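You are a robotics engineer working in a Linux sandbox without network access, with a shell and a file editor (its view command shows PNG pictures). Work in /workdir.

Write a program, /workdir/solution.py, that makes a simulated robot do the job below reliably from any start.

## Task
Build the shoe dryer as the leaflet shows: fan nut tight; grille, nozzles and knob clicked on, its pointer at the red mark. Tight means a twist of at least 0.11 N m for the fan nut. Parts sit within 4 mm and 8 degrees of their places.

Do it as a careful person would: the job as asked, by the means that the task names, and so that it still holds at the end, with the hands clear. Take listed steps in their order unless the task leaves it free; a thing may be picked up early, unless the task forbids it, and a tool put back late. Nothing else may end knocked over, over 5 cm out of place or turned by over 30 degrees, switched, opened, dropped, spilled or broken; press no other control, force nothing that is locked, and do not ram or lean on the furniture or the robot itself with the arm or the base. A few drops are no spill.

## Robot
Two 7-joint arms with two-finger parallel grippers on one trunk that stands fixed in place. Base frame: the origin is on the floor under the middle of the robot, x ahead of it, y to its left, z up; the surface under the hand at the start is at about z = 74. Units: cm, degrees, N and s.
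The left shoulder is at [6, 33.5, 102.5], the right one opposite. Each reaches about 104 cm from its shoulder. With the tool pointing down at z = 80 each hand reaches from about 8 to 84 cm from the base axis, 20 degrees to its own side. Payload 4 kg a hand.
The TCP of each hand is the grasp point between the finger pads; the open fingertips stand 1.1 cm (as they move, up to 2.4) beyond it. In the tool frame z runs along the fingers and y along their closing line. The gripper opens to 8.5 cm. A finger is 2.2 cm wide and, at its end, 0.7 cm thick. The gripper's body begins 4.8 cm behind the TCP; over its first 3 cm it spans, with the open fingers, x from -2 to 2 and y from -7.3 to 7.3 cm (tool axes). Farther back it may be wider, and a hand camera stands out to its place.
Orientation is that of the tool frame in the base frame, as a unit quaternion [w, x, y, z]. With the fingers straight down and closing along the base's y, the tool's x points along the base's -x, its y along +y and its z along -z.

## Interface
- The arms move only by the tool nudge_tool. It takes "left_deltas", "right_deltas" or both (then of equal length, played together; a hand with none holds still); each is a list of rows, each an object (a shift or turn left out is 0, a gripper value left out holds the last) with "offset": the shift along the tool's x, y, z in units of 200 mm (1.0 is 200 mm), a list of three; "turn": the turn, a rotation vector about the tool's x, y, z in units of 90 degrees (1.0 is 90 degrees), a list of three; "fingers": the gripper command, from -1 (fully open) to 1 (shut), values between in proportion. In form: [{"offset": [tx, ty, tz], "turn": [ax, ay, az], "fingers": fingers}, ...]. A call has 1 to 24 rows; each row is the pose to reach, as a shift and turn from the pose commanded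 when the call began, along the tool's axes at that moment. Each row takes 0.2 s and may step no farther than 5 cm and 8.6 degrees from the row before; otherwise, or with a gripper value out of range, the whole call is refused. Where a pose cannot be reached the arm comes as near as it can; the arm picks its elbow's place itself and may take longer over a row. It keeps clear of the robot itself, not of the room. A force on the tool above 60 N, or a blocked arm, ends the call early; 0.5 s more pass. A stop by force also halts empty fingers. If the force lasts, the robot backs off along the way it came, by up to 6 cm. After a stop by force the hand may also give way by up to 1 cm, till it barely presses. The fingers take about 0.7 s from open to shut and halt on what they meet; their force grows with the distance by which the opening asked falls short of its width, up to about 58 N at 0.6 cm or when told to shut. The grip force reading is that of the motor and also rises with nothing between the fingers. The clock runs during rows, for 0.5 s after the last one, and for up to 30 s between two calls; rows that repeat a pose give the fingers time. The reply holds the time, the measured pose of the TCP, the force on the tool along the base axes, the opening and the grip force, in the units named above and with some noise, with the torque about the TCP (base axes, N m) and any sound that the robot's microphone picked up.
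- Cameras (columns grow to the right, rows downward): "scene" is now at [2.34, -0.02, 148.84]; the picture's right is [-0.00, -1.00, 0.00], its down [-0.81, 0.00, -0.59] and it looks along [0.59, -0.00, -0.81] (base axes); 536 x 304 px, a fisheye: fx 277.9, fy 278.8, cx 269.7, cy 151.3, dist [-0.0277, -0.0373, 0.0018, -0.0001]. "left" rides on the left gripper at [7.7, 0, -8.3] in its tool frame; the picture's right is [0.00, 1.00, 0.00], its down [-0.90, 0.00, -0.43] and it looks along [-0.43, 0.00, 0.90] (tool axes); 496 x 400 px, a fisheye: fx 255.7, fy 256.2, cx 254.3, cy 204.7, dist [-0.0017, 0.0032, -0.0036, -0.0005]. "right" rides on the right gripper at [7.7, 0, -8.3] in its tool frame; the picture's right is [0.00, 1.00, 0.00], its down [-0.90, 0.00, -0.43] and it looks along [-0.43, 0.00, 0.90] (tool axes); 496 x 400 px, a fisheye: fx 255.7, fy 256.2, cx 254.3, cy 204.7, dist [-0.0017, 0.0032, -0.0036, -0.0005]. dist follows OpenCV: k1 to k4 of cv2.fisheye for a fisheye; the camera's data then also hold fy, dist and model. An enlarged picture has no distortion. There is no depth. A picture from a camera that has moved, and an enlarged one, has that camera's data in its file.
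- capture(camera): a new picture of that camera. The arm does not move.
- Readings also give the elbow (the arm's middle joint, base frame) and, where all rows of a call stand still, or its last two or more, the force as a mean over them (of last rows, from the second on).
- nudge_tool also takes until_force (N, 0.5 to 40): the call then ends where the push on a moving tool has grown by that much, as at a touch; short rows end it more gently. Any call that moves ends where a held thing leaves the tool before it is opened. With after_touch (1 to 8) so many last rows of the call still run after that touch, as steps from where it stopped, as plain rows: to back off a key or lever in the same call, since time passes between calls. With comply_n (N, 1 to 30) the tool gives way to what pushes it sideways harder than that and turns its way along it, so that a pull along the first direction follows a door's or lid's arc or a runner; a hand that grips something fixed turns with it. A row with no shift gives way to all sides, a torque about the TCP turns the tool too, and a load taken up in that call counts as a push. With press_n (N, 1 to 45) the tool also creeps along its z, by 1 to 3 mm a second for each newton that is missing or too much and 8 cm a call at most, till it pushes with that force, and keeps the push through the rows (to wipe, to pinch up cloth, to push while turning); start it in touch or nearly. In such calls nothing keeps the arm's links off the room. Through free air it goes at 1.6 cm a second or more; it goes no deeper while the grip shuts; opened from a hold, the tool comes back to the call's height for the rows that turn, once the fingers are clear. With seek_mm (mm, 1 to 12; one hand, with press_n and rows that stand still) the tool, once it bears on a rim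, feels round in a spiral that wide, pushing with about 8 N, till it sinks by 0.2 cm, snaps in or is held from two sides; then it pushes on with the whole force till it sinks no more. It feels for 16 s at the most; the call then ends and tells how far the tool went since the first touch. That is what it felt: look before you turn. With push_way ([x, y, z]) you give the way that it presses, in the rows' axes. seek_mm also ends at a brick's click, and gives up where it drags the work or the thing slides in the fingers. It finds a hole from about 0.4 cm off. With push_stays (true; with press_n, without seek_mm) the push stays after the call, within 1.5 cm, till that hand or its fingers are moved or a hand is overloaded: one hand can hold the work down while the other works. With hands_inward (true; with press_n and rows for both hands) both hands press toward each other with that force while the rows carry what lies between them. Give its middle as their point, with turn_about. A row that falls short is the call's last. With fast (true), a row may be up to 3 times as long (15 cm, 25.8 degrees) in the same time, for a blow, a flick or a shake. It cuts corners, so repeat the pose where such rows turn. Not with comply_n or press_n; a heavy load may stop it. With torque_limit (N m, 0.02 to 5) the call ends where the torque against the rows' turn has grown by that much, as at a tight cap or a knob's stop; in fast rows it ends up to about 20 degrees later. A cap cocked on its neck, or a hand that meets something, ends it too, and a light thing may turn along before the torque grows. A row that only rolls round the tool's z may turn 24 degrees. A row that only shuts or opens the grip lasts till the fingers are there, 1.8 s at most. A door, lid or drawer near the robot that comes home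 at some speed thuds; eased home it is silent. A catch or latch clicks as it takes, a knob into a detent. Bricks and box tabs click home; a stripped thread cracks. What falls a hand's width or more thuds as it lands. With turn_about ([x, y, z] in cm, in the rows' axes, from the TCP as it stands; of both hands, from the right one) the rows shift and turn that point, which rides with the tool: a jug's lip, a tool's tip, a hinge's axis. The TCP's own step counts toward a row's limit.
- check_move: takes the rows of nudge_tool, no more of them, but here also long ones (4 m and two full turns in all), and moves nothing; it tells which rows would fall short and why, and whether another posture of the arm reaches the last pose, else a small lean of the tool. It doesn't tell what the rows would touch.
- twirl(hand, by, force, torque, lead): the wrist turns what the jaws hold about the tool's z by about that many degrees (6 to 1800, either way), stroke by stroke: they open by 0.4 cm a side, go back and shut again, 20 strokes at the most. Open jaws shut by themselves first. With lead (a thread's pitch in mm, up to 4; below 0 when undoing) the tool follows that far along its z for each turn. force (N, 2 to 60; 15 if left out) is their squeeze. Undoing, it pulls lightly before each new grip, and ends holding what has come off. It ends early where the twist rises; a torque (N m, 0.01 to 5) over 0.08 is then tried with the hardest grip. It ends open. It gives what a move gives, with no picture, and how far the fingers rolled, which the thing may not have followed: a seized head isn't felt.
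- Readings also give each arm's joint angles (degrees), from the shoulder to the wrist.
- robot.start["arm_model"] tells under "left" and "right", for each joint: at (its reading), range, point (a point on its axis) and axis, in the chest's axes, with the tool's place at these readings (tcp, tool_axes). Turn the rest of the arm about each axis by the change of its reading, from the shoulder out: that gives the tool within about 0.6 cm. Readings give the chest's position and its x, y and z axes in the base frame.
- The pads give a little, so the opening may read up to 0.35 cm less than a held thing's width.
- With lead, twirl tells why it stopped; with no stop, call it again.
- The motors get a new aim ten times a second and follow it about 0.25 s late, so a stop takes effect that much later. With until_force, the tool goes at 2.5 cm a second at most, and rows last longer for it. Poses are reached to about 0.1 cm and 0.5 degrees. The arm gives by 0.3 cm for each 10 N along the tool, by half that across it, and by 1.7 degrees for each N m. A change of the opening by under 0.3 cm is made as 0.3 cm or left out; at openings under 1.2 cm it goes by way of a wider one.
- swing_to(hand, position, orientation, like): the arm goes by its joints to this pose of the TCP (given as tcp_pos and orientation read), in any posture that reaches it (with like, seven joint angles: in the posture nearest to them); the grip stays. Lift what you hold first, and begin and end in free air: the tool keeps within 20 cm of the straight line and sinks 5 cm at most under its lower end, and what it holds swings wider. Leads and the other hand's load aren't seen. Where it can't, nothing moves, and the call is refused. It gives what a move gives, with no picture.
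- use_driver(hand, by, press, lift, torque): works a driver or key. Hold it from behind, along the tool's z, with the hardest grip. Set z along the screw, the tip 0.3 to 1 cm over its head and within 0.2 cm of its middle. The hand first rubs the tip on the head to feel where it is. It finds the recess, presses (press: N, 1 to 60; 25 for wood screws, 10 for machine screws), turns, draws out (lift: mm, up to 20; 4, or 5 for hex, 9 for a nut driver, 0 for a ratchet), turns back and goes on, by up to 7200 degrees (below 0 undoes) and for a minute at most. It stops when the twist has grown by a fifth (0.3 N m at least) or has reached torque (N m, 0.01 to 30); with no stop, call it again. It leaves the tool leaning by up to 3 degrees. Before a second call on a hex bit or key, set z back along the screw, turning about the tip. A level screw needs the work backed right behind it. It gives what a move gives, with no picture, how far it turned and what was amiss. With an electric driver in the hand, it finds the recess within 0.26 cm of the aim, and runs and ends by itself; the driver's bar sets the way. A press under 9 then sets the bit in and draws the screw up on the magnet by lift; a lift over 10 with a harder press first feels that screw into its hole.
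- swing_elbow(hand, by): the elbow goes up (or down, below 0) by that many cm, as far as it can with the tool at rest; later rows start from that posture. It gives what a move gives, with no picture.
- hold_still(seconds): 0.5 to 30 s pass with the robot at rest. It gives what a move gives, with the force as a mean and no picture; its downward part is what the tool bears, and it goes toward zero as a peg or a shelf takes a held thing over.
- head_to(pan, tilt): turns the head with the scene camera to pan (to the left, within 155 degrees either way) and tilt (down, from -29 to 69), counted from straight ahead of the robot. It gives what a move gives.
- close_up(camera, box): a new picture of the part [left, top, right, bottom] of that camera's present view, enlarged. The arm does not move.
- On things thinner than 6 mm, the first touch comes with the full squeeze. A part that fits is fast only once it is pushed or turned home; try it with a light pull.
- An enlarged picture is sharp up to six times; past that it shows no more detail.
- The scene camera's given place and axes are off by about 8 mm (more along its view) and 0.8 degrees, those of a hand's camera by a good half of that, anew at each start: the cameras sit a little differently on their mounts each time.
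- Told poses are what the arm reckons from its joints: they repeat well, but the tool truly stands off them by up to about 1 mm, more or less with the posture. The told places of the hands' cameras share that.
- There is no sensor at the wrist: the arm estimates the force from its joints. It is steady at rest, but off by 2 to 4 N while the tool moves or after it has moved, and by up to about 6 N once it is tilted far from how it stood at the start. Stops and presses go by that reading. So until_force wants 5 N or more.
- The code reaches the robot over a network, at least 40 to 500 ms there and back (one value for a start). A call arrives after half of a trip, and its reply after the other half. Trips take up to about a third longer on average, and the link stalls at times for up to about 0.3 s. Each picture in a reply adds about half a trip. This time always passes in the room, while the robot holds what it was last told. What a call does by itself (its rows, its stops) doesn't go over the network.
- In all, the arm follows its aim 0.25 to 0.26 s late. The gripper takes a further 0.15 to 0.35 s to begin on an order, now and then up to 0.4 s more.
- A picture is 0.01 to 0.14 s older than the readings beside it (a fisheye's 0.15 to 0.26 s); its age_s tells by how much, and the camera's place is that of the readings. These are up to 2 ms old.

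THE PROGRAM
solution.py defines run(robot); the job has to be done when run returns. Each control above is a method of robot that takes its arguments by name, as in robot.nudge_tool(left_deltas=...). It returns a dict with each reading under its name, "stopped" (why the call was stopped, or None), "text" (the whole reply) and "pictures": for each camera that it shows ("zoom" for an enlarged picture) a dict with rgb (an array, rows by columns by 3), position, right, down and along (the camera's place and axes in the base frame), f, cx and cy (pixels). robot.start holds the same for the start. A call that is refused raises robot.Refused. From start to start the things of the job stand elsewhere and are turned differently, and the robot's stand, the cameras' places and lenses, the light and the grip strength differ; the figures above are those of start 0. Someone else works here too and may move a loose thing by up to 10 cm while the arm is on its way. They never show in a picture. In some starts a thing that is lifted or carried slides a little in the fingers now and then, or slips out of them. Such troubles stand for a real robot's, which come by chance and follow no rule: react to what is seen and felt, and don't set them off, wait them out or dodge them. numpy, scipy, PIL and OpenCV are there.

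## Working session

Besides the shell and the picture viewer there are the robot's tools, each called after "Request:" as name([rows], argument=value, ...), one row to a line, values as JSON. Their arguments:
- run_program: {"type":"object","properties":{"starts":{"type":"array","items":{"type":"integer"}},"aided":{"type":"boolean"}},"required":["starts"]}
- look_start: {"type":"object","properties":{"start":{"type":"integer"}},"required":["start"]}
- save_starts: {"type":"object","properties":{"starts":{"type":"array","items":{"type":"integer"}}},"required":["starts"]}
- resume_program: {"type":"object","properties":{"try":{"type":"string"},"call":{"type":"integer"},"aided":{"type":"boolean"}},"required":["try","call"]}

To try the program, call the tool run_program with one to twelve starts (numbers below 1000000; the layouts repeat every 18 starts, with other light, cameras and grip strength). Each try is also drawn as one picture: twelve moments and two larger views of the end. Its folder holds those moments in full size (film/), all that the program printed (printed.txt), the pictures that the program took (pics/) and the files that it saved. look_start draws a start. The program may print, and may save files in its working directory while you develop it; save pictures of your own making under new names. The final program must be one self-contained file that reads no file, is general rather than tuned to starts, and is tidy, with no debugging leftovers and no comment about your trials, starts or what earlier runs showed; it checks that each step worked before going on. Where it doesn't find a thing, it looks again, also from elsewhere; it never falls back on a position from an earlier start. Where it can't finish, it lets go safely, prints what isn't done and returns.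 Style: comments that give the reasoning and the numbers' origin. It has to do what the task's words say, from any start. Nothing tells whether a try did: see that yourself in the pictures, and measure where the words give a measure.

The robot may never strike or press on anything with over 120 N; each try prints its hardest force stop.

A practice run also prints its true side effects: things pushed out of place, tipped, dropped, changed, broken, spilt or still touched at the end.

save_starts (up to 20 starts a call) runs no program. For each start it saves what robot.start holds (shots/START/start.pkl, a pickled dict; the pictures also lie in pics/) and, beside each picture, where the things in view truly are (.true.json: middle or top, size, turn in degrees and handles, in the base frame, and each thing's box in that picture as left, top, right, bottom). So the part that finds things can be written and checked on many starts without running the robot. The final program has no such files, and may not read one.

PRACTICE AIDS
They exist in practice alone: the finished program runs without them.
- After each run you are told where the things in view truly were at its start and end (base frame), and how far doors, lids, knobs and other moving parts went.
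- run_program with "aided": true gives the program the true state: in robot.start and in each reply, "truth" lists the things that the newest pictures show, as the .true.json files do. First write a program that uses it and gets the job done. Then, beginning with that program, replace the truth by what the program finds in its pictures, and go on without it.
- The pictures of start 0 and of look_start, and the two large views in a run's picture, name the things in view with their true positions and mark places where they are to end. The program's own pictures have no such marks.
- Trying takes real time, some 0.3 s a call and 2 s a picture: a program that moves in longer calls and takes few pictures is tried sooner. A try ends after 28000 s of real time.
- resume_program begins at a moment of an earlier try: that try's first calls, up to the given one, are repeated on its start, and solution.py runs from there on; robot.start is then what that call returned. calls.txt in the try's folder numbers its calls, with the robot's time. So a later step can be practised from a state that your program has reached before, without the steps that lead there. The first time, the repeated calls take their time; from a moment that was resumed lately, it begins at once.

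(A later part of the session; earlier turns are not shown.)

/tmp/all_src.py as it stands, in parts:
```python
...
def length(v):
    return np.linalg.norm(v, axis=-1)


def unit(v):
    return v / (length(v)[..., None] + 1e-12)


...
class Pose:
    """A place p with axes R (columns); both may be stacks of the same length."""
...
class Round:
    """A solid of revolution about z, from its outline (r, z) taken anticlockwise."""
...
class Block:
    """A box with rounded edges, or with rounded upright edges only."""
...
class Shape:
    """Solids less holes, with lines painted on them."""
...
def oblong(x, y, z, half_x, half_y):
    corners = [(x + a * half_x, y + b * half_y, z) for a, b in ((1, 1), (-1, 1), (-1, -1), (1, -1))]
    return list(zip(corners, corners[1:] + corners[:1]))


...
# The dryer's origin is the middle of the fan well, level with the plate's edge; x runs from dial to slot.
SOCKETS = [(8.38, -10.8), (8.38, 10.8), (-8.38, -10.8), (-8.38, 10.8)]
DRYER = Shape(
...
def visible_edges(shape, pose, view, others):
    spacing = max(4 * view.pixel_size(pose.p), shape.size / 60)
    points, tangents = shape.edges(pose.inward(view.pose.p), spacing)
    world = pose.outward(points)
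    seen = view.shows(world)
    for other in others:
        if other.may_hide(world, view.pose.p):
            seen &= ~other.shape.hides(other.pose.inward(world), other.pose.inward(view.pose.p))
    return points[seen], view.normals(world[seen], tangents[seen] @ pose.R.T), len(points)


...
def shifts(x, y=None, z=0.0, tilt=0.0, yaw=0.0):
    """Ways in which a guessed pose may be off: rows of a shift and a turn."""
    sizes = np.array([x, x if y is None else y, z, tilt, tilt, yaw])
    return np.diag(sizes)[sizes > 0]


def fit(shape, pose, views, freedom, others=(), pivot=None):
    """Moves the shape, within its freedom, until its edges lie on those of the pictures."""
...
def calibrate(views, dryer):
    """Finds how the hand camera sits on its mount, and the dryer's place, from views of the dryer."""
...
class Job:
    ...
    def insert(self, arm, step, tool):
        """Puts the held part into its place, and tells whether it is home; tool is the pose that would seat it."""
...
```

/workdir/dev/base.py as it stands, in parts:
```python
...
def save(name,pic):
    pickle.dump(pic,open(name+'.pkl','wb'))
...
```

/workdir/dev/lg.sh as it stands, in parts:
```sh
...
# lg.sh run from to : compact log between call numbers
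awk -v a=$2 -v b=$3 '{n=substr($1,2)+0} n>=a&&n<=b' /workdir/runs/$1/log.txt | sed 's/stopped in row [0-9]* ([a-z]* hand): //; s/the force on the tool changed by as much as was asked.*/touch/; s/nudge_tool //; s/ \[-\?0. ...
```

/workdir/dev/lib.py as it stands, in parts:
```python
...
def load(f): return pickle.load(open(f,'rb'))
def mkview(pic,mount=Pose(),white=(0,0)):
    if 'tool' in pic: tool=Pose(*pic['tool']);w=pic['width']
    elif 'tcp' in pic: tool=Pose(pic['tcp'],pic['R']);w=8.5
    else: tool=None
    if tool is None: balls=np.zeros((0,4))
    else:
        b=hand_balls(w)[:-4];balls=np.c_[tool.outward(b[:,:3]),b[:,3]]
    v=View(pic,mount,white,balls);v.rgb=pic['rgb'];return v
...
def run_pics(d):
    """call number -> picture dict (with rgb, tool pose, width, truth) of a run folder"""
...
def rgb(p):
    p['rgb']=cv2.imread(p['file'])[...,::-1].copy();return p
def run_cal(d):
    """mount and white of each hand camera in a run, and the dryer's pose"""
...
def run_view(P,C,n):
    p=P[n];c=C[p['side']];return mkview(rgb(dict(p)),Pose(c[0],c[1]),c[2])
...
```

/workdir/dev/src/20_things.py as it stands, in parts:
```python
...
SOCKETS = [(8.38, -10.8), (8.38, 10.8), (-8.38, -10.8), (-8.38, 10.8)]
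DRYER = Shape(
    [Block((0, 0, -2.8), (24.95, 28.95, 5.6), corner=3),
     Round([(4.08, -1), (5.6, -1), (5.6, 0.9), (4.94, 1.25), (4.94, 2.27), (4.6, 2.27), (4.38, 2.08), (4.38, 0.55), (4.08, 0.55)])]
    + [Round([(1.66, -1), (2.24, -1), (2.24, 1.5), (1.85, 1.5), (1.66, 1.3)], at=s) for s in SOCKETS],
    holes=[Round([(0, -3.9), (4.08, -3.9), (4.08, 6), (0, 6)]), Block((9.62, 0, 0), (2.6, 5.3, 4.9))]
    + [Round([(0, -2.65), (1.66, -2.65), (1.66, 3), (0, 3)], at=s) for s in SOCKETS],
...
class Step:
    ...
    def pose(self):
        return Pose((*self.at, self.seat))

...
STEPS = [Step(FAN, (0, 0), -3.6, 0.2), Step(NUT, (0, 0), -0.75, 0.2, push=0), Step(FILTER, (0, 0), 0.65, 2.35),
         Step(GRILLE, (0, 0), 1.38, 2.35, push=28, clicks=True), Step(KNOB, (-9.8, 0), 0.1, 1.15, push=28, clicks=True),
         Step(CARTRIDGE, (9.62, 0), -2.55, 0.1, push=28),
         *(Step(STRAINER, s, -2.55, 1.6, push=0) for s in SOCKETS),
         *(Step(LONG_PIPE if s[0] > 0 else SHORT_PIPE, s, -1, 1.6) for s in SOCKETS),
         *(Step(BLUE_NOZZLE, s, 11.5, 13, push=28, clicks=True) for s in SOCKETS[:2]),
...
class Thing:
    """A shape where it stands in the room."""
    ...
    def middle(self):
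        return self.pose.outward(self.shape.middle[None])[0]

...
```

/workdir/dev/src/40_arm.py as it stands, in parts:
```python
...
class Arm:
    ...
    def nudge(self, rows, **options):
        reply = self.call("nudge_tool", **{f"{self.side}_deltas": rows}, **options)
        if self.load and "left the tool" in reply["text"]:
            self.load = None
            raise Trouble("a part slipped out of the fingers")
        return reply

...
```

```bash
cd /workdir; sed -i 's/SOCKETS = \[(8.38, -10.8), (8.38, 10.8), (-8.38, -10.8), (-8.38, 10.8)\]/SOCKETS = [(8.5, -10.8), (8.5, 10.8), (-8.5, -10.8), (-8.5, 10.8)]/; s/9\.62/9.7/g' dev/src/20_things.py; sed -i 's#shape.size / 60)#shape.size / 120)#' dev/src/30_vision.py; cat > dev/tune3.py <<'E'
import sys;sys.path.insert(0,'/workdir/dev')
from lib import *
import all_src
# joint bundle: per run and arm one mount and one dryer pose, shape parameters shared
def make(lx,ly,rs,hs,hs2,ro,h,rc,ri,hi,rb,hb,so,sh,sc,si,shi,sb,sx,ax,ay,px,py,hh):
    S=[(px,-py),(px,py),(-px,-py),(-px,py)]
    return Shape([Block((0,0,-hh/2),(lx,ly,hh),corner=3),Round([(rb,-1),(rs,-1),(rs,hs),(ro,hs2),(ro,h),(rc,h),(ri,hi),(ri,hb),(rb,hb)])]
    +[Round([(si,-1),(so,-1),(so,sh),(sc,sh),(si,shi)],at=s) for s in S],
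    holes=[Round([(0,-3.9),(rb,-3.9),(rb,6),(0,6)]),Block((sx,0,0),(2*ax,2*ay,4.9))]+[Round([(0,sb),(si,sb),(si,3),(0,3)],at=s) for s in S],lines=oblong(sx,0,0,ax,ay))
P=dict(lx=24.95,ly=28.95,rs=5.6,hs=.9,hs2=1.25,ro=4.94,h=2.27,rc=4.6,ri=4.38,hi=2.08,rb=4.08,hb=.55,so=2.24,sh=1.5,sc=1.85,si=1.66,shi=1.3,sb=-2.65,sx=9.7,ax=1.3,ay=2.65,px=8.5,py=10.8,hh=5.6)
G=[]
for s,side in ((0,'left'),(3,'right'),(9,'left'),(12,'right'),(13,'left'),(17,'right')):
    d=f'/workdir/runs/017_start{s}';Q=run_pics(d);C=run_cal(d)
    V=[mkview(rgb(p)) for p in [p for p in Q.values() if p['side']==side][4:9]]
    G.append([V,Pose(*C['dryer']),None])
def recal(P):
    all_src.DRYER=make(**P);ms=[]
    for g in G:
        m,g[1],miss=all_src.calibrate(g[0],g[1]);ms.append((round(float(miss),2),g[1].p.round(2).tolist()))
    print(ms,flush=True)
def ev(P):
    sh=make(**P);return np.mean([fit(sh,g[1],[v],shifts(.015,z=.015)).score for g in G[::1] for v in g[0]])
for step in (.06,.03):
    recal(P);best=ev(P);print(best,flush=True)
    for k in ('sh','so','sc','si','shi','lx','ly','h','ro','rc','ri','ax','ay','rs','hs'):
        for sg in(1,-1):
            ok=0
            while True:
                Q=dict(P);Q[k]+=sg*step;e=ev(Q)
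                if e>best+7e-4: best,P,ok=e,Q,1
                else: break
            if ok: break
    print(round(best,3),{k:round(v,2) for k,v in P.items()},flush=True)
recal(P)
E
time timeout 570 python3 dev/tune3.py
```

```text
[(0.32, [59.04, -7.07, 80.45]), (0.36, [58.92, 8.01, 80.43]), (0.31, [54.05, -12.01, 80.38]), (0.32, [48.92, -1.97, 80.39]), (0.26, [49.05, 2.97, 80.42]), (0.24, [53.92, 3.01, 80.4])]
0.6740166648051441
0.758 {'lx': 24.95, 'ly': 28.95, 'rs': 5.6, 'hs': 0.9, 'hs2': 1.25, 'ro': 4.94, 'h': 2.21, 'rc': 4.6, 'ri': 4.38, 'hi': 2.08, 'rb': 4.08, 'hb': 0.55, 'so': 2.24, 'sh': 1.44, 'sc': 1.85, 'si': 1.66, 'shi': 1.3, 'sb': -2.65, 'sx': 9.7, 'ax': 1.3, 'ay': 2.59, 'px': 8.5, 'py': 10.8, 'hh': 5.6}
[(0.32, [59.04, -7.07, 80.46]), (0.36, [58.92, 8.01, 80.43]), (0.29, [54.05, -12.02, 80.39]), (0.29, [48.92, -1.97, 80.39]), (0.26, [49.05, 2.97, 80.43]), (0.24, [53.92, 3.01, 80.41])]
0.7581002535972371
0.761 {'lx': 24.95, 'ly': 28.95, 'rs': 5.6, 'hs': 0.9, 'hs2': 1.25, 'ro': 4.94, 'h': 2.24, 'rc': 4.6, 'ri': 4.38, 'hi': 2.08, 'rb': 4.08, 'hb': 0.55, 'so': 2.24, 'sh': 1.44, 'sc': 1.85, 'si': 1.66, 'shi': 1.33, 'sb': -2.65, 'sx': 9.7, 'ax': 1.3, 'ay': 2.59, 'px': 8.5, 'py': 10.8, 'hh': 5.6}
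[(0.3, [59.04, -7.07, 80.45]), (0.35, [58.92, 8.01, 80.42]), (0.28, [54.05, -12.02, 80.38]), (0.3, [48.92, -1.97, 80.38]), (0.24, [49.05, 2.97, 80.42]), (0.23, [53.92, 3.01, 80.39])]
real	6m2.438s
user	9m39.451s
sys	0m15.005s
```

```bash
cd /workdir; sed -i 's/(2.24, 1.5), (1.85, 1.5), (1.66, 1.3)/(2.24, 1.45), (1.85, 1.45), (1.66, 1.32)/; s/(4.94, 2.27), (4.6, 2.27)/(4.94, 2.24), (4.6, 2.24)/; s/oblong(9.7, 0, 0, 1.3, 2.65)/oblong(9.7, 0, 0, 1.3, 2.6)/' dev/src/20_things.py; rm runs/017_*/cal.pkl; cat > /tmp/a4.py <<'E'
import sys,re;sys.path.insert(0,'/workdir/dev')
from lib import *
res=[]
for s,rows,T in load('/tmp/aims.pkl'):
    if T[3] is None: T=[np.array([59.08,-7])+x for x in SOCKETS]
    d=f'/workdir/runs/017_start{s}';P=run_pics(d);C=run_cal(d);B=Pose(*C['dryer']);c=np.mean(T,0)
    print(s,'cal err',(B.p[:2]-c).round(2),B.p[2].round(2))
    for n,step in rows:
        st=STEPS[step];v=run_view(P,C,n);tool=Pose(*P[n]['tool']);kind=st.kind
        ts=[t for t in P[n]['truth'] if t['name']=={'strainer':'lint strainer','long pipe':'long air pipe','short pipe':'short air pipe'}[kind.name]]
        t=min(ts,key=lambda t:length(t['centre']-tool.p));tp=Pose(np.array(t['centre'])-kind.shape.middle)
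        f=fit(kind.shape,tp,[v],shifts(.25,z=.3,tilt=1))
        part=Thing(kind.shape,f.pose)
        g=fit(DRYER,B,[v],shifts(.4,yaw=.3),[part],st.pose.p)
        g2=fit(DRYER,B,[v],shifts(.4,z=.3,yaw=.3),[part],st.pose.p)
        X=unit(tool.R[:2,0]);Y=np.array([X[1],-X[0]]);M=np.array([X,Y])
        e1=M@((g.pose@st.pose).p[:2]-c-st.at);e2=M@((g2.pose@st.pose).p[:2]-c-st.at);ep=M@(part.middle-t['centre'])[:2]
        res.append([s,step,P[n]['side']=='left',180-tool.tilt,*e1,*e2,g2.pose.p[2]-80.5,*ep,part.middle[2]-t['centre'][2],g.score])
res=np.array(res);np.save('/tmp/res.npy',res);np.set_printoptions(suppress=True,linewidth=200,precision=2)
print('start step left tilt | sock xy | sock xy zfree, dz | part xyz | score')
for name,m in (('strainer',res[:,1]<10),('pipe',res[:,1]>=10)):
    r=res[m];print(name,r.mean(0)[4:],'\n',r.std(0)[4:]);print(' diff',(r[:,4:6]-r[:,9:11]).mean(0),(r[:,4:6]-r[:,9:11]).std(0),'zfree',(r[:,6:8]-r[:,9:11]).mean(0),(r[:,6:8]-r[:,9:11]).std(0))
print(res[res[:,1]<10])
E
time python3 /tmp/a4.py
```

```text
0 cal err [-0.1  -0.05] 80.43
1 cal err [-0.07 -0.01] 80.43
3 cal err [-0.2  -0.05] 80.43
5 cal err [-0.19 -0.  ] 80.48
9 cal err [-0.06 -0.08] 80.43
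11 cal err [-0.23  0.  ] 80.4
12 cal err [-0.14 -0.01] 80.39
13 cal err [-0.08  0.06] 80.37
15 cal err [-0.12 -0.04] 80.41
17 cal err [-0.17 -0.06] 80.4
start step left tilt | sock xy | sock xy zfree, dz | part xyz | score
strainer [-0.04  0.   -0.05  0.   -0.11 -0.1   0.02 -0.04  0.56] 
 [0.08 0.08 0.1  0.07 0.14 0.06 0.08 0.05 0.06]
 diff [ 0.06 -0.01] [0.06 0.05] zfree [ 0.05 -0.01] [0.08 0.05]
pipe [-0.    0.02 -0.01  0.02 -0.05 -0.08  0.01 -0.03  0.55] 
 [0.08 0.09 0.09 0.08 0.14 0.06 0.08 0.05 0.07]
 diff [0.08 0.01] [0.06 0.05] zfree [0.07 0.01] [0.08 0.05]
[[ 0.    6.    0.    0.16 -0.08 -0.04 -0.12 -0.02 -0.21 -0.13 -0.02  0.02  0.57]
 [ 0.    7.    1.    9.99  0.   -0.01  0.   -0.01 -0.03  0.02  0.05  0.09  0.56]
 [ 0.    8.    1.   10.1   0.01 -0.05  0.01 -0.05 -0.03  0.01  0.07  0.07  0.48]
 [ 0.    8.    1.   10.01  0.21  0.02  0.27 -0.03  0.24  0.03 -0.03  0.02  0.47]
 [ 1.    6.    0.    0.23  0.04 -0.02 -0.07 -0.03 -0.26 -0.12 -0.01 -0.01  0.53]
 [ 1.    7.    0.    9.91  0.16 -0.05  0.17 -0.06  0.02 -0.06 -0.03 -0.01  0.51]
 [ 1.    8.    1.    0.23 -0.03 -0.12 -0.03 -0.12 -0.07 -0.12 -0.13 -0.05  0.54]
 [ 1.    9.    1.    0.16 -0.04 -0.1  -0.07 -0.1  -0.14 -0.13 -0.08 -0.03  0.67]
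 [ 3.    6.    0.   18.94 -0.11 -0.05 -0.11 -0.05 -0.07 -0.09 -0.07  0.02  0.66]
 [ 3.    7.    1.    0.34 -0.14  0.11 -0.19  0.1  -0.26 -0.13  0.13 -0.07  0.48]
 [ 3.    8.    1.    0.26 -0.05  0.15  0.05  0.11  0.28 -0.14  0.15 -0.07  0.47]
 [ 3.    9.    1.    0.36 -0.1   0.09 -0.13  0.1  -0.16 -0.08  0.06 -0.04  0.66]
 [ 5.    6.    1.    0.11 -0.03  0.15 -0.04  0.16 -0.05 -0.11  0.12 -0.09  0.55]
 [ 5.    7.    1.    0.41 -0.04  0.07 -0.16  0.09 -0.24 -0.1   0.16 -0.09  0.5 ]
 [ 5.    8.    1.    0.26  0.03  0.1   0.1   0.06  0.22 -0.08  0.08 -0.03  0.49]
 [ 5.    9.    0.    0.11 -0.   -0.07  0.01 -0.07  0.02 -0.19 -0.   -0.04  0.5 ]
 [ 9.    6.    0.    0.41 -0.06  0.02 -0.11  0.03 -0.23 -0.1  -0.04 -0.06  0.55]
 [ 9.    7.    0.   10.11 -0.05  0.03 -0.05  0.02 -0.12 -0.07  0.1  -0.01  0.62]
 [ 9.    8.    0.    0.47 -0.02  0.   -0.11  0.02 -0.26 -0.15  0.02 -0.06  0.63]
 [ 9.    9.    1.    0.26  0.03 -0.02 -0.   -0.02 -0.16 -0.07  0.05 -0.09  0.64]
 [11.    6.    0.    0.26 -0.16 -0.04 -0.21 -0.02 -0.27 -0.17 -0.04 -0.13  0.51]
 [11.    7.    1.   10.22 -0.16  0.   -0.16  0.   -0.09 -0.12 -0.11 -0.13  0.58]
 [11.    8.    1.   10.28 -0.    0.01 -0.01  0.03  0.01 -0.06 -0.07 -0.09  0.52]
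 [11.    9.    1.    0.11 -0.06 -0.03 -0.08 -0.03 -0.16 -0.11 -0.1  -0.11  0.66]
 [12.    6.    0.    0.26 -0.14 -0.05 -0.2  -0.03 -0.34 -0.21  0.01 -0.08  0.53]
 [12.    7.    1.    0.   -0.08 -0.02 -0.12 -0.04 -0.23 -0.09  0.04  0.01  0.52]
 [12.    8.    1.    0.11 -0.04  0.   -0.03  0.   -0.1  -0.15  0.03 -0.07  0.54]
 [12.    9.    1.    9.78 -0.08 -0.01 -0.07 -0.01 -0.06 -0.11 -0.02 -0.06  0.64]
 [13.    6.    0.    0.11 -0.02 -0.11 -0.04 -0.11 -0.2  -0.12 -0.   -0.11  0.57]
 [13.    7.    1.    0.   -0.05 -0.01 -0.07 -0.01 -0.22 -0.1   0.02 -0.01  0.52]
 [13.    8.    1.    0.11  0.06  0.02  0.07  0.02 -0.08 -0.01 -0.05 -0.07  0.49]
 [13.    9.    1.    0.47  0.01  0.03 -0.    0.03 -0.17 -0.02  0.03 -0.06  0.64]
 [15.    6.    0.    0.26 -0.14 -0.04 -0.19 -0.03 -0.27 -0.22 -0.   -0.01  0.55]
 [15.    7.    0.   10.14  0.05 -0.09  0.05 -0.09 -0.04 -0.06 -0.06 -0.1   0.56]
 [15.    8.    1.    0.16  0.02 -0.01  0.01 -0.   -0.13 -0.09  0.05 -0.15  0.54]
 [15.    9.    0.   10.1  -0.08 -0.04 -0.08 -0.04 -0.05 -0.16  0.   -0.02  0.6 ]
 [17.    6.    0.    9.88 -0.13 -0.09 -0.12 -0.09 -0.1  -0.14 -0.06  0.02  0.63]
 [17.    7.    1.    0.26 -0.17  0.15 -0.2   0.14 -0.25 -0.17  0.19  0.02  0.51]
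 [17.    8.    1.    0.34 -0.06  0.18 -0.06  0.18 -0.09 -0.1   0.09  0.04  0.51]
 [17.    9.    1.    0.41 -0.07  0.1  -0.09  0.11 -0.15 -0.12  0.13 -0.07  0.66]]
real	1m58.021s
user	2m46.231s
sys	0m0.579s
```

```bash
cd /workdir; for s in 0 1 3 5 7 8 9 11 12 13 15 17; do awk -v s=$s '/== step/{st=$5" "$6" "$7} /seek_mm/{getline n; getline m; print s, st, substr($0,index($0,"z "),70), "|", substr(n,1,70),"|", substr(m,1,60)}' runs/017_start$s/log.txt; done; cat > /tmp/a5.py <<'E'
import sys,re;sys.path.insert(0,'/workdir/dev')
from lib import *
def sock(so=2.24,sh=1.45,sc=1.85,si=1.66,shi=1.32): return Shape([Round([(si,-1),(so,-1),(so,sh),(sc,sh),(si,shi)])])
D=[]
for s,rows,T in load('/tmp/aims.pkl'):
    if T[3] is None: T=[np.array([59.08,-7])+x for x in SOCKETS];rows=rows[:3]
    d=f'/workdir/runs/017_start{s}';P=run_pics(d);C=run_cal(d);B=Pose(*C['dryer']);c=np.mean(T,0)
    for n,step in rows:
        if step>9: continue
        st=STEPS[step];v=run_view(P,C,n);tool=Pose(*P[n]['tool']);kind=st.kind
        ts=[t for t in P[n]['truth'] if t['name']=='lint strainer']
        t=min(ts,key=lambda t:length(t['centre']-tool.p));tp=Pose(np.array(t['centre'])-kind.shape.middle)
        f=fit(kind.shape,tp,[v],shifts(.25,z=.3,tilt=1));part=Thing(kind.shape,f.pose)
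        X=unit(tool.R[:2,0]);M=np.array([X,[X[1],-X[0]]])
        D.append((v,part,B@Pose((*st.at,0)),M,c+st.at,M@(part.middle-t['centre'])[:2]))
np.set_printoptions(suppress=True,linewidth=200,precision=3)
for kw in ({},dict(sh=1.5,shi=1.3),dict(sh=1.55,shi=1.3),dict(sh=1.5,shi=1.3,so=2.27),dict(sh=1.5,shi=1.3,sc=1.88),dict(sh=1.5,shi=1.3,sc=1.82)):
  for z in (0,.3):
    S=sock(**kw);E=[]
    for v,part,p,M,tr,ep in D:
        g=fit(S,p,[v],shifts(.3,z=z),[part]);e=M@(g.pose.p[:2]-tr);E.append([*e,*(e-ep),g.pose.p[2]-p.p[2],g.score])
    print(kw,z,np.mean(E,0),np.std(E,0),flush=True)
E
time python3 /tmp/a5.py
```

```text
0 8 strainer  z 84.5 F [-1.3, -0.6, -0.9] stopped in row 2 (left hand): it sank and  | [240 593s]   inserted gap 3.38 xy [-0.39, 0.37] home True | [243 596s]   fit identify strainer score 0.38 shown 0.77 n 3
0 8 strainer  z 84.5 F [-1.0, -1.4, -0.5] stopped in row 2 (left hand): it sank and  | [356 862s]   inserted gap 3.35 xy [-0.23, 0.29] home True | [359 866s]   fit identify strainer score 0.42 shown 0.85 n 3
11 8 strainer  z 84.32 F [-0.2, 1.0, -0.3] stopped in row 2 (left hand): it sank and  | [247 651s]   inserted gap 3.23 xy [-0.37, 0.21] home True | [250 654s]   fit identify strainer score 0.64 shown 0.77 n 3
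12 8 strainer  z 84.26 F [1.4, -0.3, 2.2] stopped in row 2 (left hand): it sank and b | [226 680s]   inserted gap 3.20 xy [-0.05, 0.16] home True | [229 684s]   fit identify strainer score 0.91 shown 0.52 n 2
13 8 strainer  z 84.27 F [-0.2, 0.6, 1.9] stopped in row 2 (left hand): it sank and b | [253 699s]   inserted gap 3.28 xy [-0.13, 0.14] home True | [256 703s]   fit identify strainer score 0.91 shown 0.58 n 2
{} 0 [-0.05  -0.     0.057 -0.017  0.     0.814] [0.049 0.071 0.045 0.045 0.    0.049]
{} 0.3 [-0.081  0.001  0.026 -0.016 -0.093  0.829] [0.05  0.071 0.043 0.045 0.056 0.045]
{'sh': 1.5, 'shi': 1.3} 0 [-0.048  0.     0.059 -0.017  0.     0.735] [0.049 0.071 0.045 0.044 0.    0.035]
{'sh': 1.5, 'shi': 1.3} 0.3 [-0.067  0.001  0.04  -0.016 -0.052  0.74 ] [0.048 0.071 0.04  0.044 0.045 0.036]
{'sh': 1.55, 'shi': 1.3} 0 [-0.039  0.     0.068 -0.017  0.     0.72 ] [0.049 0.071 0.046 0.044 0.    0.044]
{'sh': 1.55, 'shi': 1.3} 0.3 [-0.066  0.001  0.04  -0.016 -0.078  0.738] [0.048 0.071 0.04  0.044 0.046 0.036]
{'sh': 1.5, 'shi': 1.3, 'so': 2.27} 0 [-0.061  0.001  0.045 -0.016  0.     0.68 ] [0.049 0.07  0.046 0.044 0.    0.035]
{'sh': 1.5, 'shi': 1.3, 'so': 2.27} 0.3 [-0.107  0.001 -0.001 -0.016 -0.136  0.707] [0.049 0.07  0.036 0.044 0.046 0.037]
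{'sh': 1.5, 'shi': 1.3, 'sc': 1.88} 0 [-0.044  0.     0.063 -0.017  0.     0.728] [0.049 0.07  0.047 0.044 0.    0.041]
{'sh': 1.5, 'shi': 1.3, 'sc': 1.88} 0.3 [-0.083  0.001  0.024 -0.016 -0.111  0.749] [0.05  0.07  0.041 0.044 0.049 0.043]
{'sh': 1.5, 'shi': 1.3, 'sc': 1.82} 0 [-0.054 -0.     0.052 -0.017  0.     0.706] [0.048 0.072 0.044 0.045 0.    0.031]
{'sh': 1.5, 'shi': 1.3, 'sc': 1.82} 0.3 [-0.059 -0.     0.048 -0.017 -0.01   0.706] [0.047 0.072 0.041 0.045 0.042 0.031]
real	0m6.723s
user	0m6.686s
sys	0m0.240s
```

```bash
cd /workdir; grep -vE "fit |inspect|leaned|gripped|inserted|touch|changed by as much" runs/017_start7/log.txt | sed 's/stopped in row [0-9]* ([a-z]* hand): //; s/nudge_tool //' | cut -c1-260 | sed -n '1,80p'
```

```text
[1 2s]  swing left [11.7, 20.3, -27.2, 73.3, 9.1, 88.5, 142.3]
[3 11s]  swing right [-18.0, 31.5, -55.7, 82.1, 26.0, 79.9, 141.8]
[44 89s]  examine orange nozzle [49.2, 31.9, 77.3] tilt 84
[51 133s]  examined [49.2, 32.0, 77.5] score 0.66 tilt 84 
[51 133s] survey: missing [] dryer [54.02, -11.96, 80.39] 0.02 odd [('orange nozzle', [49.2, 32.0, 77.5], 84, '')]
[51 133s] == step 0 fan wheel
[51 133s]  plan right tilt 0 merit -0.6 from [58.2, -35.8, 74.9] ptilt 0 to [54.0, -12.0, 76.8]
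[70 171s] == step 1 fan nut
[70 171s]  plan right tilt 0 merit -1.7 from [47.1, -33.7, 74.9] ptilt 0 to [54.0, -12.0, 79.6]
[82 202s]     twirl {'hand': 'right', 'by': 90, 'force': 30, 'torque': 0.05, 'lead': 1.25} z 83.21 F [0.2, -0.4, 0.6] fingers rolled: 90.0
[85 205s]  plan right tilt 0 merit -1.7 from [54.1, -12.0, 80.3] ptilt 0 to [54.0, -12.0, 79.6]
[92 281s]     twirl {'hand': 'right', 'by': 1800, 'force': 30, 'torque': 0.15, 'lead': 1.25} z 82.96 F [-0.4, 1.3, 1.2] fingers rolled: 910.0
[93 340s]     twirl {'hand': 'right', 'by': 1800, 'force': 30, 'torque': 0.15, 'lead': 1.25} z 82.81 F [-0.5, 0.5, -0.2] fingers rolled: 720.0
[94 391s]     twirl {'hand': 'right', 'by': 1800, 'force': 30, 'torque': 0.15, 'lead': 1.25} z 82.68 F [-0.6, 0.8, 0.0] fingers rolled: 425.0 / stopped: the twist at the wrist rose to the torque asked for
[101 403s]   pressed proud -0.03
[102 403s] == step 2 filter
[102 403s]  plan right tilt 0 merit 0.7 from [34.3, -44.4, 74.9] ptilt 0 to [54.1, -12.0, 81.0]
[120 435s] == step 3 grille
[120 435s]  plan right tilt 0 merit 2.3 from [60.6, -49.5, 74.9] ptilt 0 to [54.1, -12.0, 81.8]
[134 462s]     {} z 86.43 F [-9.4, -4.3, 24.1] heard: snap
[138 467s] == step 4 knob
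[138 467s]  plan right tilt 0 merit 0.4 from [43.0, -51.9, 74.9] ptilt 0 to [44.3, -12.0, 80.5]
[146 486s]     {} z 86.62 F [-1.9, -0.5, 0.1] heard: thud / the held thing left the tool; the commanded pose is now the measured one
[146 486s] TROUBLE Trouble a part slipped out of the fingers ['advance', 'install', 'carry', 'travel', 'go', 'follow', 'nudge']
[167 520s]  try_place
[173 542s]   pressed proud -0.92
[174 542s]  examine orange nozzle [49.2, 31.9, 77.3] tilt 85
[181 570s]  examined [49.1, 32.0, 77.4] score 0.68 tilt 85 
[181 570s]  examine knob [45.6, -22.9, 80.8] tilt 175
[188 588s]  examined [45.6, -22.8, 81.0] score 0.50 tilt 173 err[2.63, 29.15, 2.97] truetilt 0 dyaw 51
[188 588s]  examine knob [45.4, -1.1, 80.6] tilt 175
[194 602s]  examined [45.6, -1.2, 81.0] score 0.49 tilt 172 err[2.62, 50.73, 2.99] truetilt 0 dyaw 51
[194 602s]  examine knob [42.7, 30.3, 75.2] tilt 175
[202 621s]  examined [42.5, 30.1, 75.6] score 0.58 tilt 173 err[-0.5, 81.97, -2.4] truetilt 0 dyaw -103
[202 621s] survey: missing [] dryer [54.09, -11.95, 80.39] 0.02 odd [('orange nozzle', [49.1, 32.0, 77.4], 85, ''), ('knob', [42.5, 30.1, 75.6], 173, 'err[-0.5, 81.97, -2.4] truetilt 0 dyaw -103')]
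[202 621s] == step 4 knob
[202 621s]  plan right tilt 135 merit -5.6 from [42.6, 30.1, 76.6] ptilt 173 to [33.6, 3.0, 76.4]
[210 641s] TROUBLE Trouble the fingers met something beside the knob ['advance', 'pick']
[232 680s]  try_place
[238 702s]   pressed proud -0.97
[239 702s]  examine orange nozzle [49.2, 31.9, 77.4] tilt 85
[246 729s]  examined [49.2, 31.9, 77.4] score 0.67 tilt 85 
[246 729s]  examine knob [35.6, 30.3, 75.4] tilt 175
[253 746s]  examined [35.9, 30.4, 75.6] score 0.59 tilt 173 err[-12.24, 62.92, -0.32] truetilt 180 dyaw 44
[253 746s] survey: missing [] dryer [54.09, -11.96, 80.39] -0.01 odd [('orange nozzle', [49.2, 31.9, 77.4], 85, ''), ('knob', [35.9, 30.4, 75.6], 173, 'err[-12.24, 62.92, -0.32] truetilt 180 dyaw 44')]
[253 746s] == step 4 knob
[253 746s]  plan right tilt 135 merit -5.7 from [36.0, 30.4, 76.6] ptilt 173 to [33.6, 3.0, 76.4]
[257 758s] TROUBLE Trouble the right arm was held up ['advance', 'pick', 'travel', 'go']
[279 796s]  try_place
[285 819s]   pressed proud -0.92
[286 819s]  examine orange nozzle [49.2, 31.9, 77.4] tilt 85
[293 847s]  examined [49.1, 31.9, 77.5] score 0.66 tilt 85 
[293 847s]  examine knob [45.5, -1.1, 80.7] tilt 175
[300 865s]  examined [45.6, -1.1, 80.9] score 0.50 tilt 173 err[-2.48, 31.36, 5.04] truetilt 180 dyaw 43
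[300 865s]  examine knob [45.6, -22.9, 80.8] tilt 176
[306 878s]  examined [45.6, -22.7, 80.9] score 0.50 tilt 171 err[-2.5, 9.82, 5.01] truetilt 180 dyaw 44
[306 878s]  examine knob [35.7, 30.2, 75.5] tilt 173
[314 896s]  examined [35.8, 30.4, 75.6] score 0.59 tilt 173 err[-12.25, 62.92, -0.32] truetilt 180 dyaw 44
[314 896s] survey: missing [] dryer [54.1, -11.96, 80.39] 0.03 odd [('orange nozzle', [49.1, 31.9, 77.5], 85, ''), ('knob', [35.8, 30.4, 75.6], 173, 'err[-12.25, 62.92, -0.32] truetilt 180 dyaw 44')]
[314 896s] == step 4 knob
[314 896s]  plan right tilt 135 merit -5.5 from [36.0, 30.4, 76.6] ptilt 173 to [34.2, -9.0, 76.4]
[318 909s] TROUBLE Trouble the right arm was held up ['advance', 'pick', 'travel', 'go']
[340 946s]  try_place
[346 968s]   pressed proud -0.87
[347 968s]  examine orange nozzle [49.2, 31.9, 77.3] tilt 85
[354 995s]  examined [49.2, 32.0, 77.5] score 0.68 tilt 85 
[354 995s]  examine knob [45.5, -1.2, 80.7] tilt 175
[361 1014s]  examined [45.6, -1.2, 81.1] score 0.50 tilt 172 err[-2.52, 31.26, 5.2] truetilt 180 dyaw 43
[361 1014s]  examine knob [45.6, -22.9, 80.8] tilt 175
[367 1026s]  examined [45.6, -22.7, 80.9] score 0.50 tilt 173 err[-2.46, 9.77, 5.01] truetilt 180 dyaw 44
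[367 1026s]  examine knob [35.7, 30.3, 75.4] tilt 175
[375 1044s]  examined [35.8, 30.4, 75.6] score 0.61 tilt 173 err[-12.27, 62.92, -0.29] truetilt 180 dyaw -111
[375 1044s] survey: missing [] dryer [54.09, -11.99, 80.39] 0.04 odd [('orange nozzle', [49.2, 32.0, 77.5], 85, ''), ('knob', [35.8, 30.4, 75.6], 173, 'err[-12.27, 62.92, -0.29] truetilt 180 dyaw -111')]
[375 1044s] == step 4 knob
[375 1044s]  plan right tilt 135 merit -5.6 from [36.0, 30.4, 76.6] ptilt 173 to [34.2, -9.0, 76.4]
[379 1057s] TROUBLE Trouble the right arm was held up ['advance', 'pick', 'travel', 'go']
[401 1094s]  try_place
[407 1116s]   pressed proud -0.98
[408 1116s]  examine orange nozzle [49.2, 31.9, 77.3] tilt 85
[415 1143s]  examined [49.2, 32.0, 77.4] score 0.65 tilt 85 
```

```bash
cd /workdir; for r in runs/01[4-7]_*; do grep -B4 -E "slipped out" $r/log.txt | grep -E "left the tool|plan " | tail -4| sed "s#^#$(basename $r) #; s/stopped in row [0-9]* ([a-z]* hand): //; s/nudge_tool //" | cut -c1-200; done
```

```text
016_start7 [221 579s]  plan right tilt 0 merit 0.3 from [42.5, 16.0, 74.9] ptilt 0 to [62.5, -22.8, 81.6]
016_start7 [229 594s]     {} z 86.42 F [-1.4, 1.5, -0.8] the held thing left the tool; the commanded pose is now the measured one
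017_start3 [278 666s]  plan left tilt 0 merit -0.3 from [47.4, 36.1, 74.9] ptilt 0 to [50.6, 18.8, 81.5]
017_start3 [286 680s]     {} z 86.07 F [-0.1, 0.8, -0.1] the held thing left the tool; the commanded pose is now the measured one
017_start5 [241 629s]  plan right tilt 10 merit -1.1 from [37.8, 30.9, 75.0] ptilt 0 to [57.3, -7.8, 81.5]
017_start5 [250 650s]     {} z 87.46 F [0.0, -0.3, -1.0] the held thing left the tool; the commanded pose is now the measured one
017_start7 [138 467s]  plan right tilt 0 merit 0.4 from [43.0, -51.9, 74.9] ptilt 0 to [44.3, -12.0, 80.5]
017_start7 [146 486s]     {} z 86.62 F [-1.9, -0.5, 0.1] heard: thud / the held thing left the tool; the commanded pose is now the measured one
017_start8 [85 194s]     {} z 82.0 F [0.4, 1.5, -0.2] the held thing left the tool; the commanded pose is now the measured one
```

```bash
cd /workdir; grep -l "left the tool" runs/*/log.txt | tr '\n' ' '; python3 - <<'E'
import sys;sys.path.insert(0,'/workdir/dev')
from lib import *
st,rec=load('/workdir/runs/017_start7/rec.pkl');rec=[r for r in rec if not isinstance(r[2],str)]
for n in (205,206,207,208,209,210,255,256,257):
    name,k,r=rec[n-1];print(n,name,{a:(len(b) if isinstance(b,list) else b) for a,b in k.items()},r['right_tcp_pos'],r['right_joint angles'],r['right_elbow'],r['stopped'],[l for l in r['text'].split('\n') if 'short' in l or 'reach' in l])
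print(r['text'][:1500])
E
```

```text
runs/016_start7/log.txt runs/017_start3/log.txt runs/017_start5/log.txt runs/017_start7/log.txt runs/017_start8/log.txt 205 nudge_tool {'right_deltas': 21} [37.03, 28.91, 82.62] [69.6, 56.6, -16.4, 72.6, 64.6, 54.3, -108.8] [18.79, -0.41, 125.8] None []
206 nudge_tool {'right_deltas': 1} [37.06, 28.9, 82.67] [69.5, 56.5, -16.5, 72.7, 64.6, 54.3, -108.8] [18.79, -0.41, 125.8] None []Traceback (most recent call last):
  File "<stdin>", line 5, in <module>
KeyError: 'right_tcp_pos'
```

```bash
cd /workdir; python3 - <<'E'
import sys;sys.path.insert(0,'/workdir/dev')
from lib import *
st,rec=load('/workdir/runs/017_start7/rec.pkl');rec=[r for r in rec if not isinstance(r[2],str)]
for n in (208,209,210,211,254,255,256,257):
    name,k,r=rec[n-1];print(n,name,{a:(len(b) if isinstance(b,list) else b) for a,b in k.items()},r.get('right_tcp_pos'),r.get('right_joint angles'),r.get('right_elbow'),r['stopped'],[l for l in r['text'].split('\n') if 'short' in l or 'reach' in l])
print(r['text'][:1200])
E
grep -E "^\[(19[5-9]|20[0-9]|210) " runs/017_start7/log.txt | cut -c1-200
```

```text
208 nudge_tool {'right_deltas': 1} [36.93, 28.88, 82.17] [69.7, 57.0, -16.2, 72.9, 64.9, 53.9, -109.4] [18.7, -0.19, 125.59] None []
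209 nudge_tool {'right_deltas': 18, 'until_force': 9} [40.74, 29.75, 77.32] [67.9, 63.3, -14.2, 67.8, 65.9, 50.6, -108.4] [20.59, 1.6, 121.51] stopped in row 18 (right hand): the force on the tool changed by as much as was asked; the commanded pose now lies on the row's line, as far along as the tool got []
210 nudge_tool {'right_deltas': 6} [36.71, 28.82, 82.55] [70.5, 56.4, -15.2, 72.9, 63.7, 53.9, -109.2] [18.22, -0.21, 125.91] None []
211 hold_still {'seconds': 3} [36.71, 28.82, 82.53] [70.5, 56.5, -15.2, 72.8, 63.7, 53.9, -109.2] [18.22, -0.21, 125.91] None []
254 nudge_tool {'right_deltas': 2} [41.0, -52.0, 105.06] [-23.0, 12.4, 7.3, 91.5, -1.8, 75.8, 10.8] [14.2, -37.11, 143.59] None []
255 nudge_tool {'left_deltas': 13} [41.0, -52.0, 105.06] [-23.0, 12.4, 7.3, 91.5, -1.8, 75.8, 10.8] [14.2, -37.11, 143.59] None []
256 nudge_tool {'right_deltas': 21} [30.75, 26.62, 85.5] [78.6, 53.6, -10.5, 70.6, 51.8, 63.5, -113.3] [13.23, -0.01, 127.61] None ['right hand out of reach, approached as far as the arm can: row 19 (row 19: the arm would meet the other arm; short by 2.2 cm and 1.0 degrees)']
257 nudge_tool {'right_deltas': 1} [30.79, 26.61, 85.61] [78.6, 53.3, -10.5, 71.0, 51.9, 63.2, -113.5] [13.19, -0.1, 127.71] None []
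clock: 758.1
left_tcp_pos: [40.84, 52.04, 105.06]
left_orientation: [0.0, 0.984, 0.178, 0.002]
left_contact_force: [1.4, -0.2, -0.1]
left_mean force: [1.42, -0.19, -0.14]
left_moment: [0.17, 0.22, -0.1]
left_grip_width: 0.0
left_grasp_force: 37.5
left_joint angles: [-20.5, 12.3, 10.6, 91.7, -2.4, 76.0, 10.9]
left_elbow: [14.3, 36.7, 143.58]
right_tcp_pos: [30.79, 26.61, 85.61]
right_orientation: [-0.011, 0.95, -0.01, 0.313]
right_contact_force: [-1.2, 0.0, -0.4]
right_mean force: [-1.16, 0.0, -0.45]
right_moment: [0.06, -0.15, -0.17]
right_grip_width: 4.49
right_grasp_force: 0.0
right_joint angles: [78.6, 53.3, -10.5, 71.0, 51.9, 63.2, -113.5]
right_elbow: [13.19, -0.1, 127.71]
right joints allow a turn about the tool's z of: [0.0, -290.0]
chest position: [-0.01, -0.0, 102.48]
chest axes: [[1.0, 0.0, 0.0], [0.0, 1.0, 0.0], [0.0, 0.0, 1.0]]
head pan, tilt: [0.0, 55.1]
[202 621s]   fit identify knob score 0.54 shown 1.00 n 543 moved [-0.29, -0.14, 0.12] [-4.3, 3.1, 0.2] err[-0.65, 82.02, -2.67] truetilt 0 dyaw 51
[202 621s]   fit identify knob score 0.58 shown 1.00 n 549 moved [0.03, -0.02, -0.04] [8.9, -10.7, -0.8] err[-0.5, 81.97, -2.4] truetilt 0 dyaw -103
[202 621s]   fit identify knob score 0.58 shown 1.00 n 896 moved [-0.12, -0.37, 0.21] [-5.1, -1.9, -5.7] err[-0.47, 81.96, -2.58] truetilt 0 dyaw -135
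[202 621s]   fit identify knob score 0.57 shown 1.00 n 896 moved [0.0, -0.0, 0.0] [-0.0, 0.0, -0.0] err[-0.47, 81.96, -2.58] truetilt 0 dyaw 3
[202 621s]   fit identify knob score 0.48 shown 1.00 n 881 moved [0.19, 0.1, -0.27] [5.0, -9.7, 0.7] err[-0.68, 81.86, -2.53] truetilt 0 dyaw 77
[202 621s]   fit identify knob score 0.47 shown 1.00 n 883 moved [0.0, -0.0, 0.0] [0.0, 0.0, 0.1] err[-0.68, 81.86, -2.53] truetilt 0 dyaw -7
[202 621s]  examined [42.5, 30.1, 75.6] score 0.58 tilt 173 err[-0.5, 81.97, -2.4] truetilt 0 dyaw -103
[202 621s] survey: missing [] dryer [54.09, -11.95, 80.39] 0.02 odd [('orange nozzle', [49.1, 32.0, 77.4], 85, ''), ('knob', [42.5, 30.1, 75.6], 173, 'err[-0.5, 81.97, -2.4] truetilt 0 dyaw -103')]
[202 621s] == step 4 knob
[202 621s]  plan right tilt 135 merit -5.6 from [42.6, 30.1, 76.6] ptilt 173 to [33.6, 3.0, 76.4]
[207 633s]   fit pick knob score 0.52 shown 1.00 n 245 moved [-0.3, -0.09, 0.0] [0.0, 0.0, -0.6] err[-0.8, 81.88, -2.4] truetilt 0 dyaw -104
[209 639s]     nudge_tool {'until_force': 9} z 77.32 F [-1.8, -1.1, 3.0] stopped in row 18 (right hand): the force on the tool changed by as much as was asked; the commanded pose now 
[210 641s] TROUBLE Trouble the fingers met something beside the knob ['advance', 'pick']
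```

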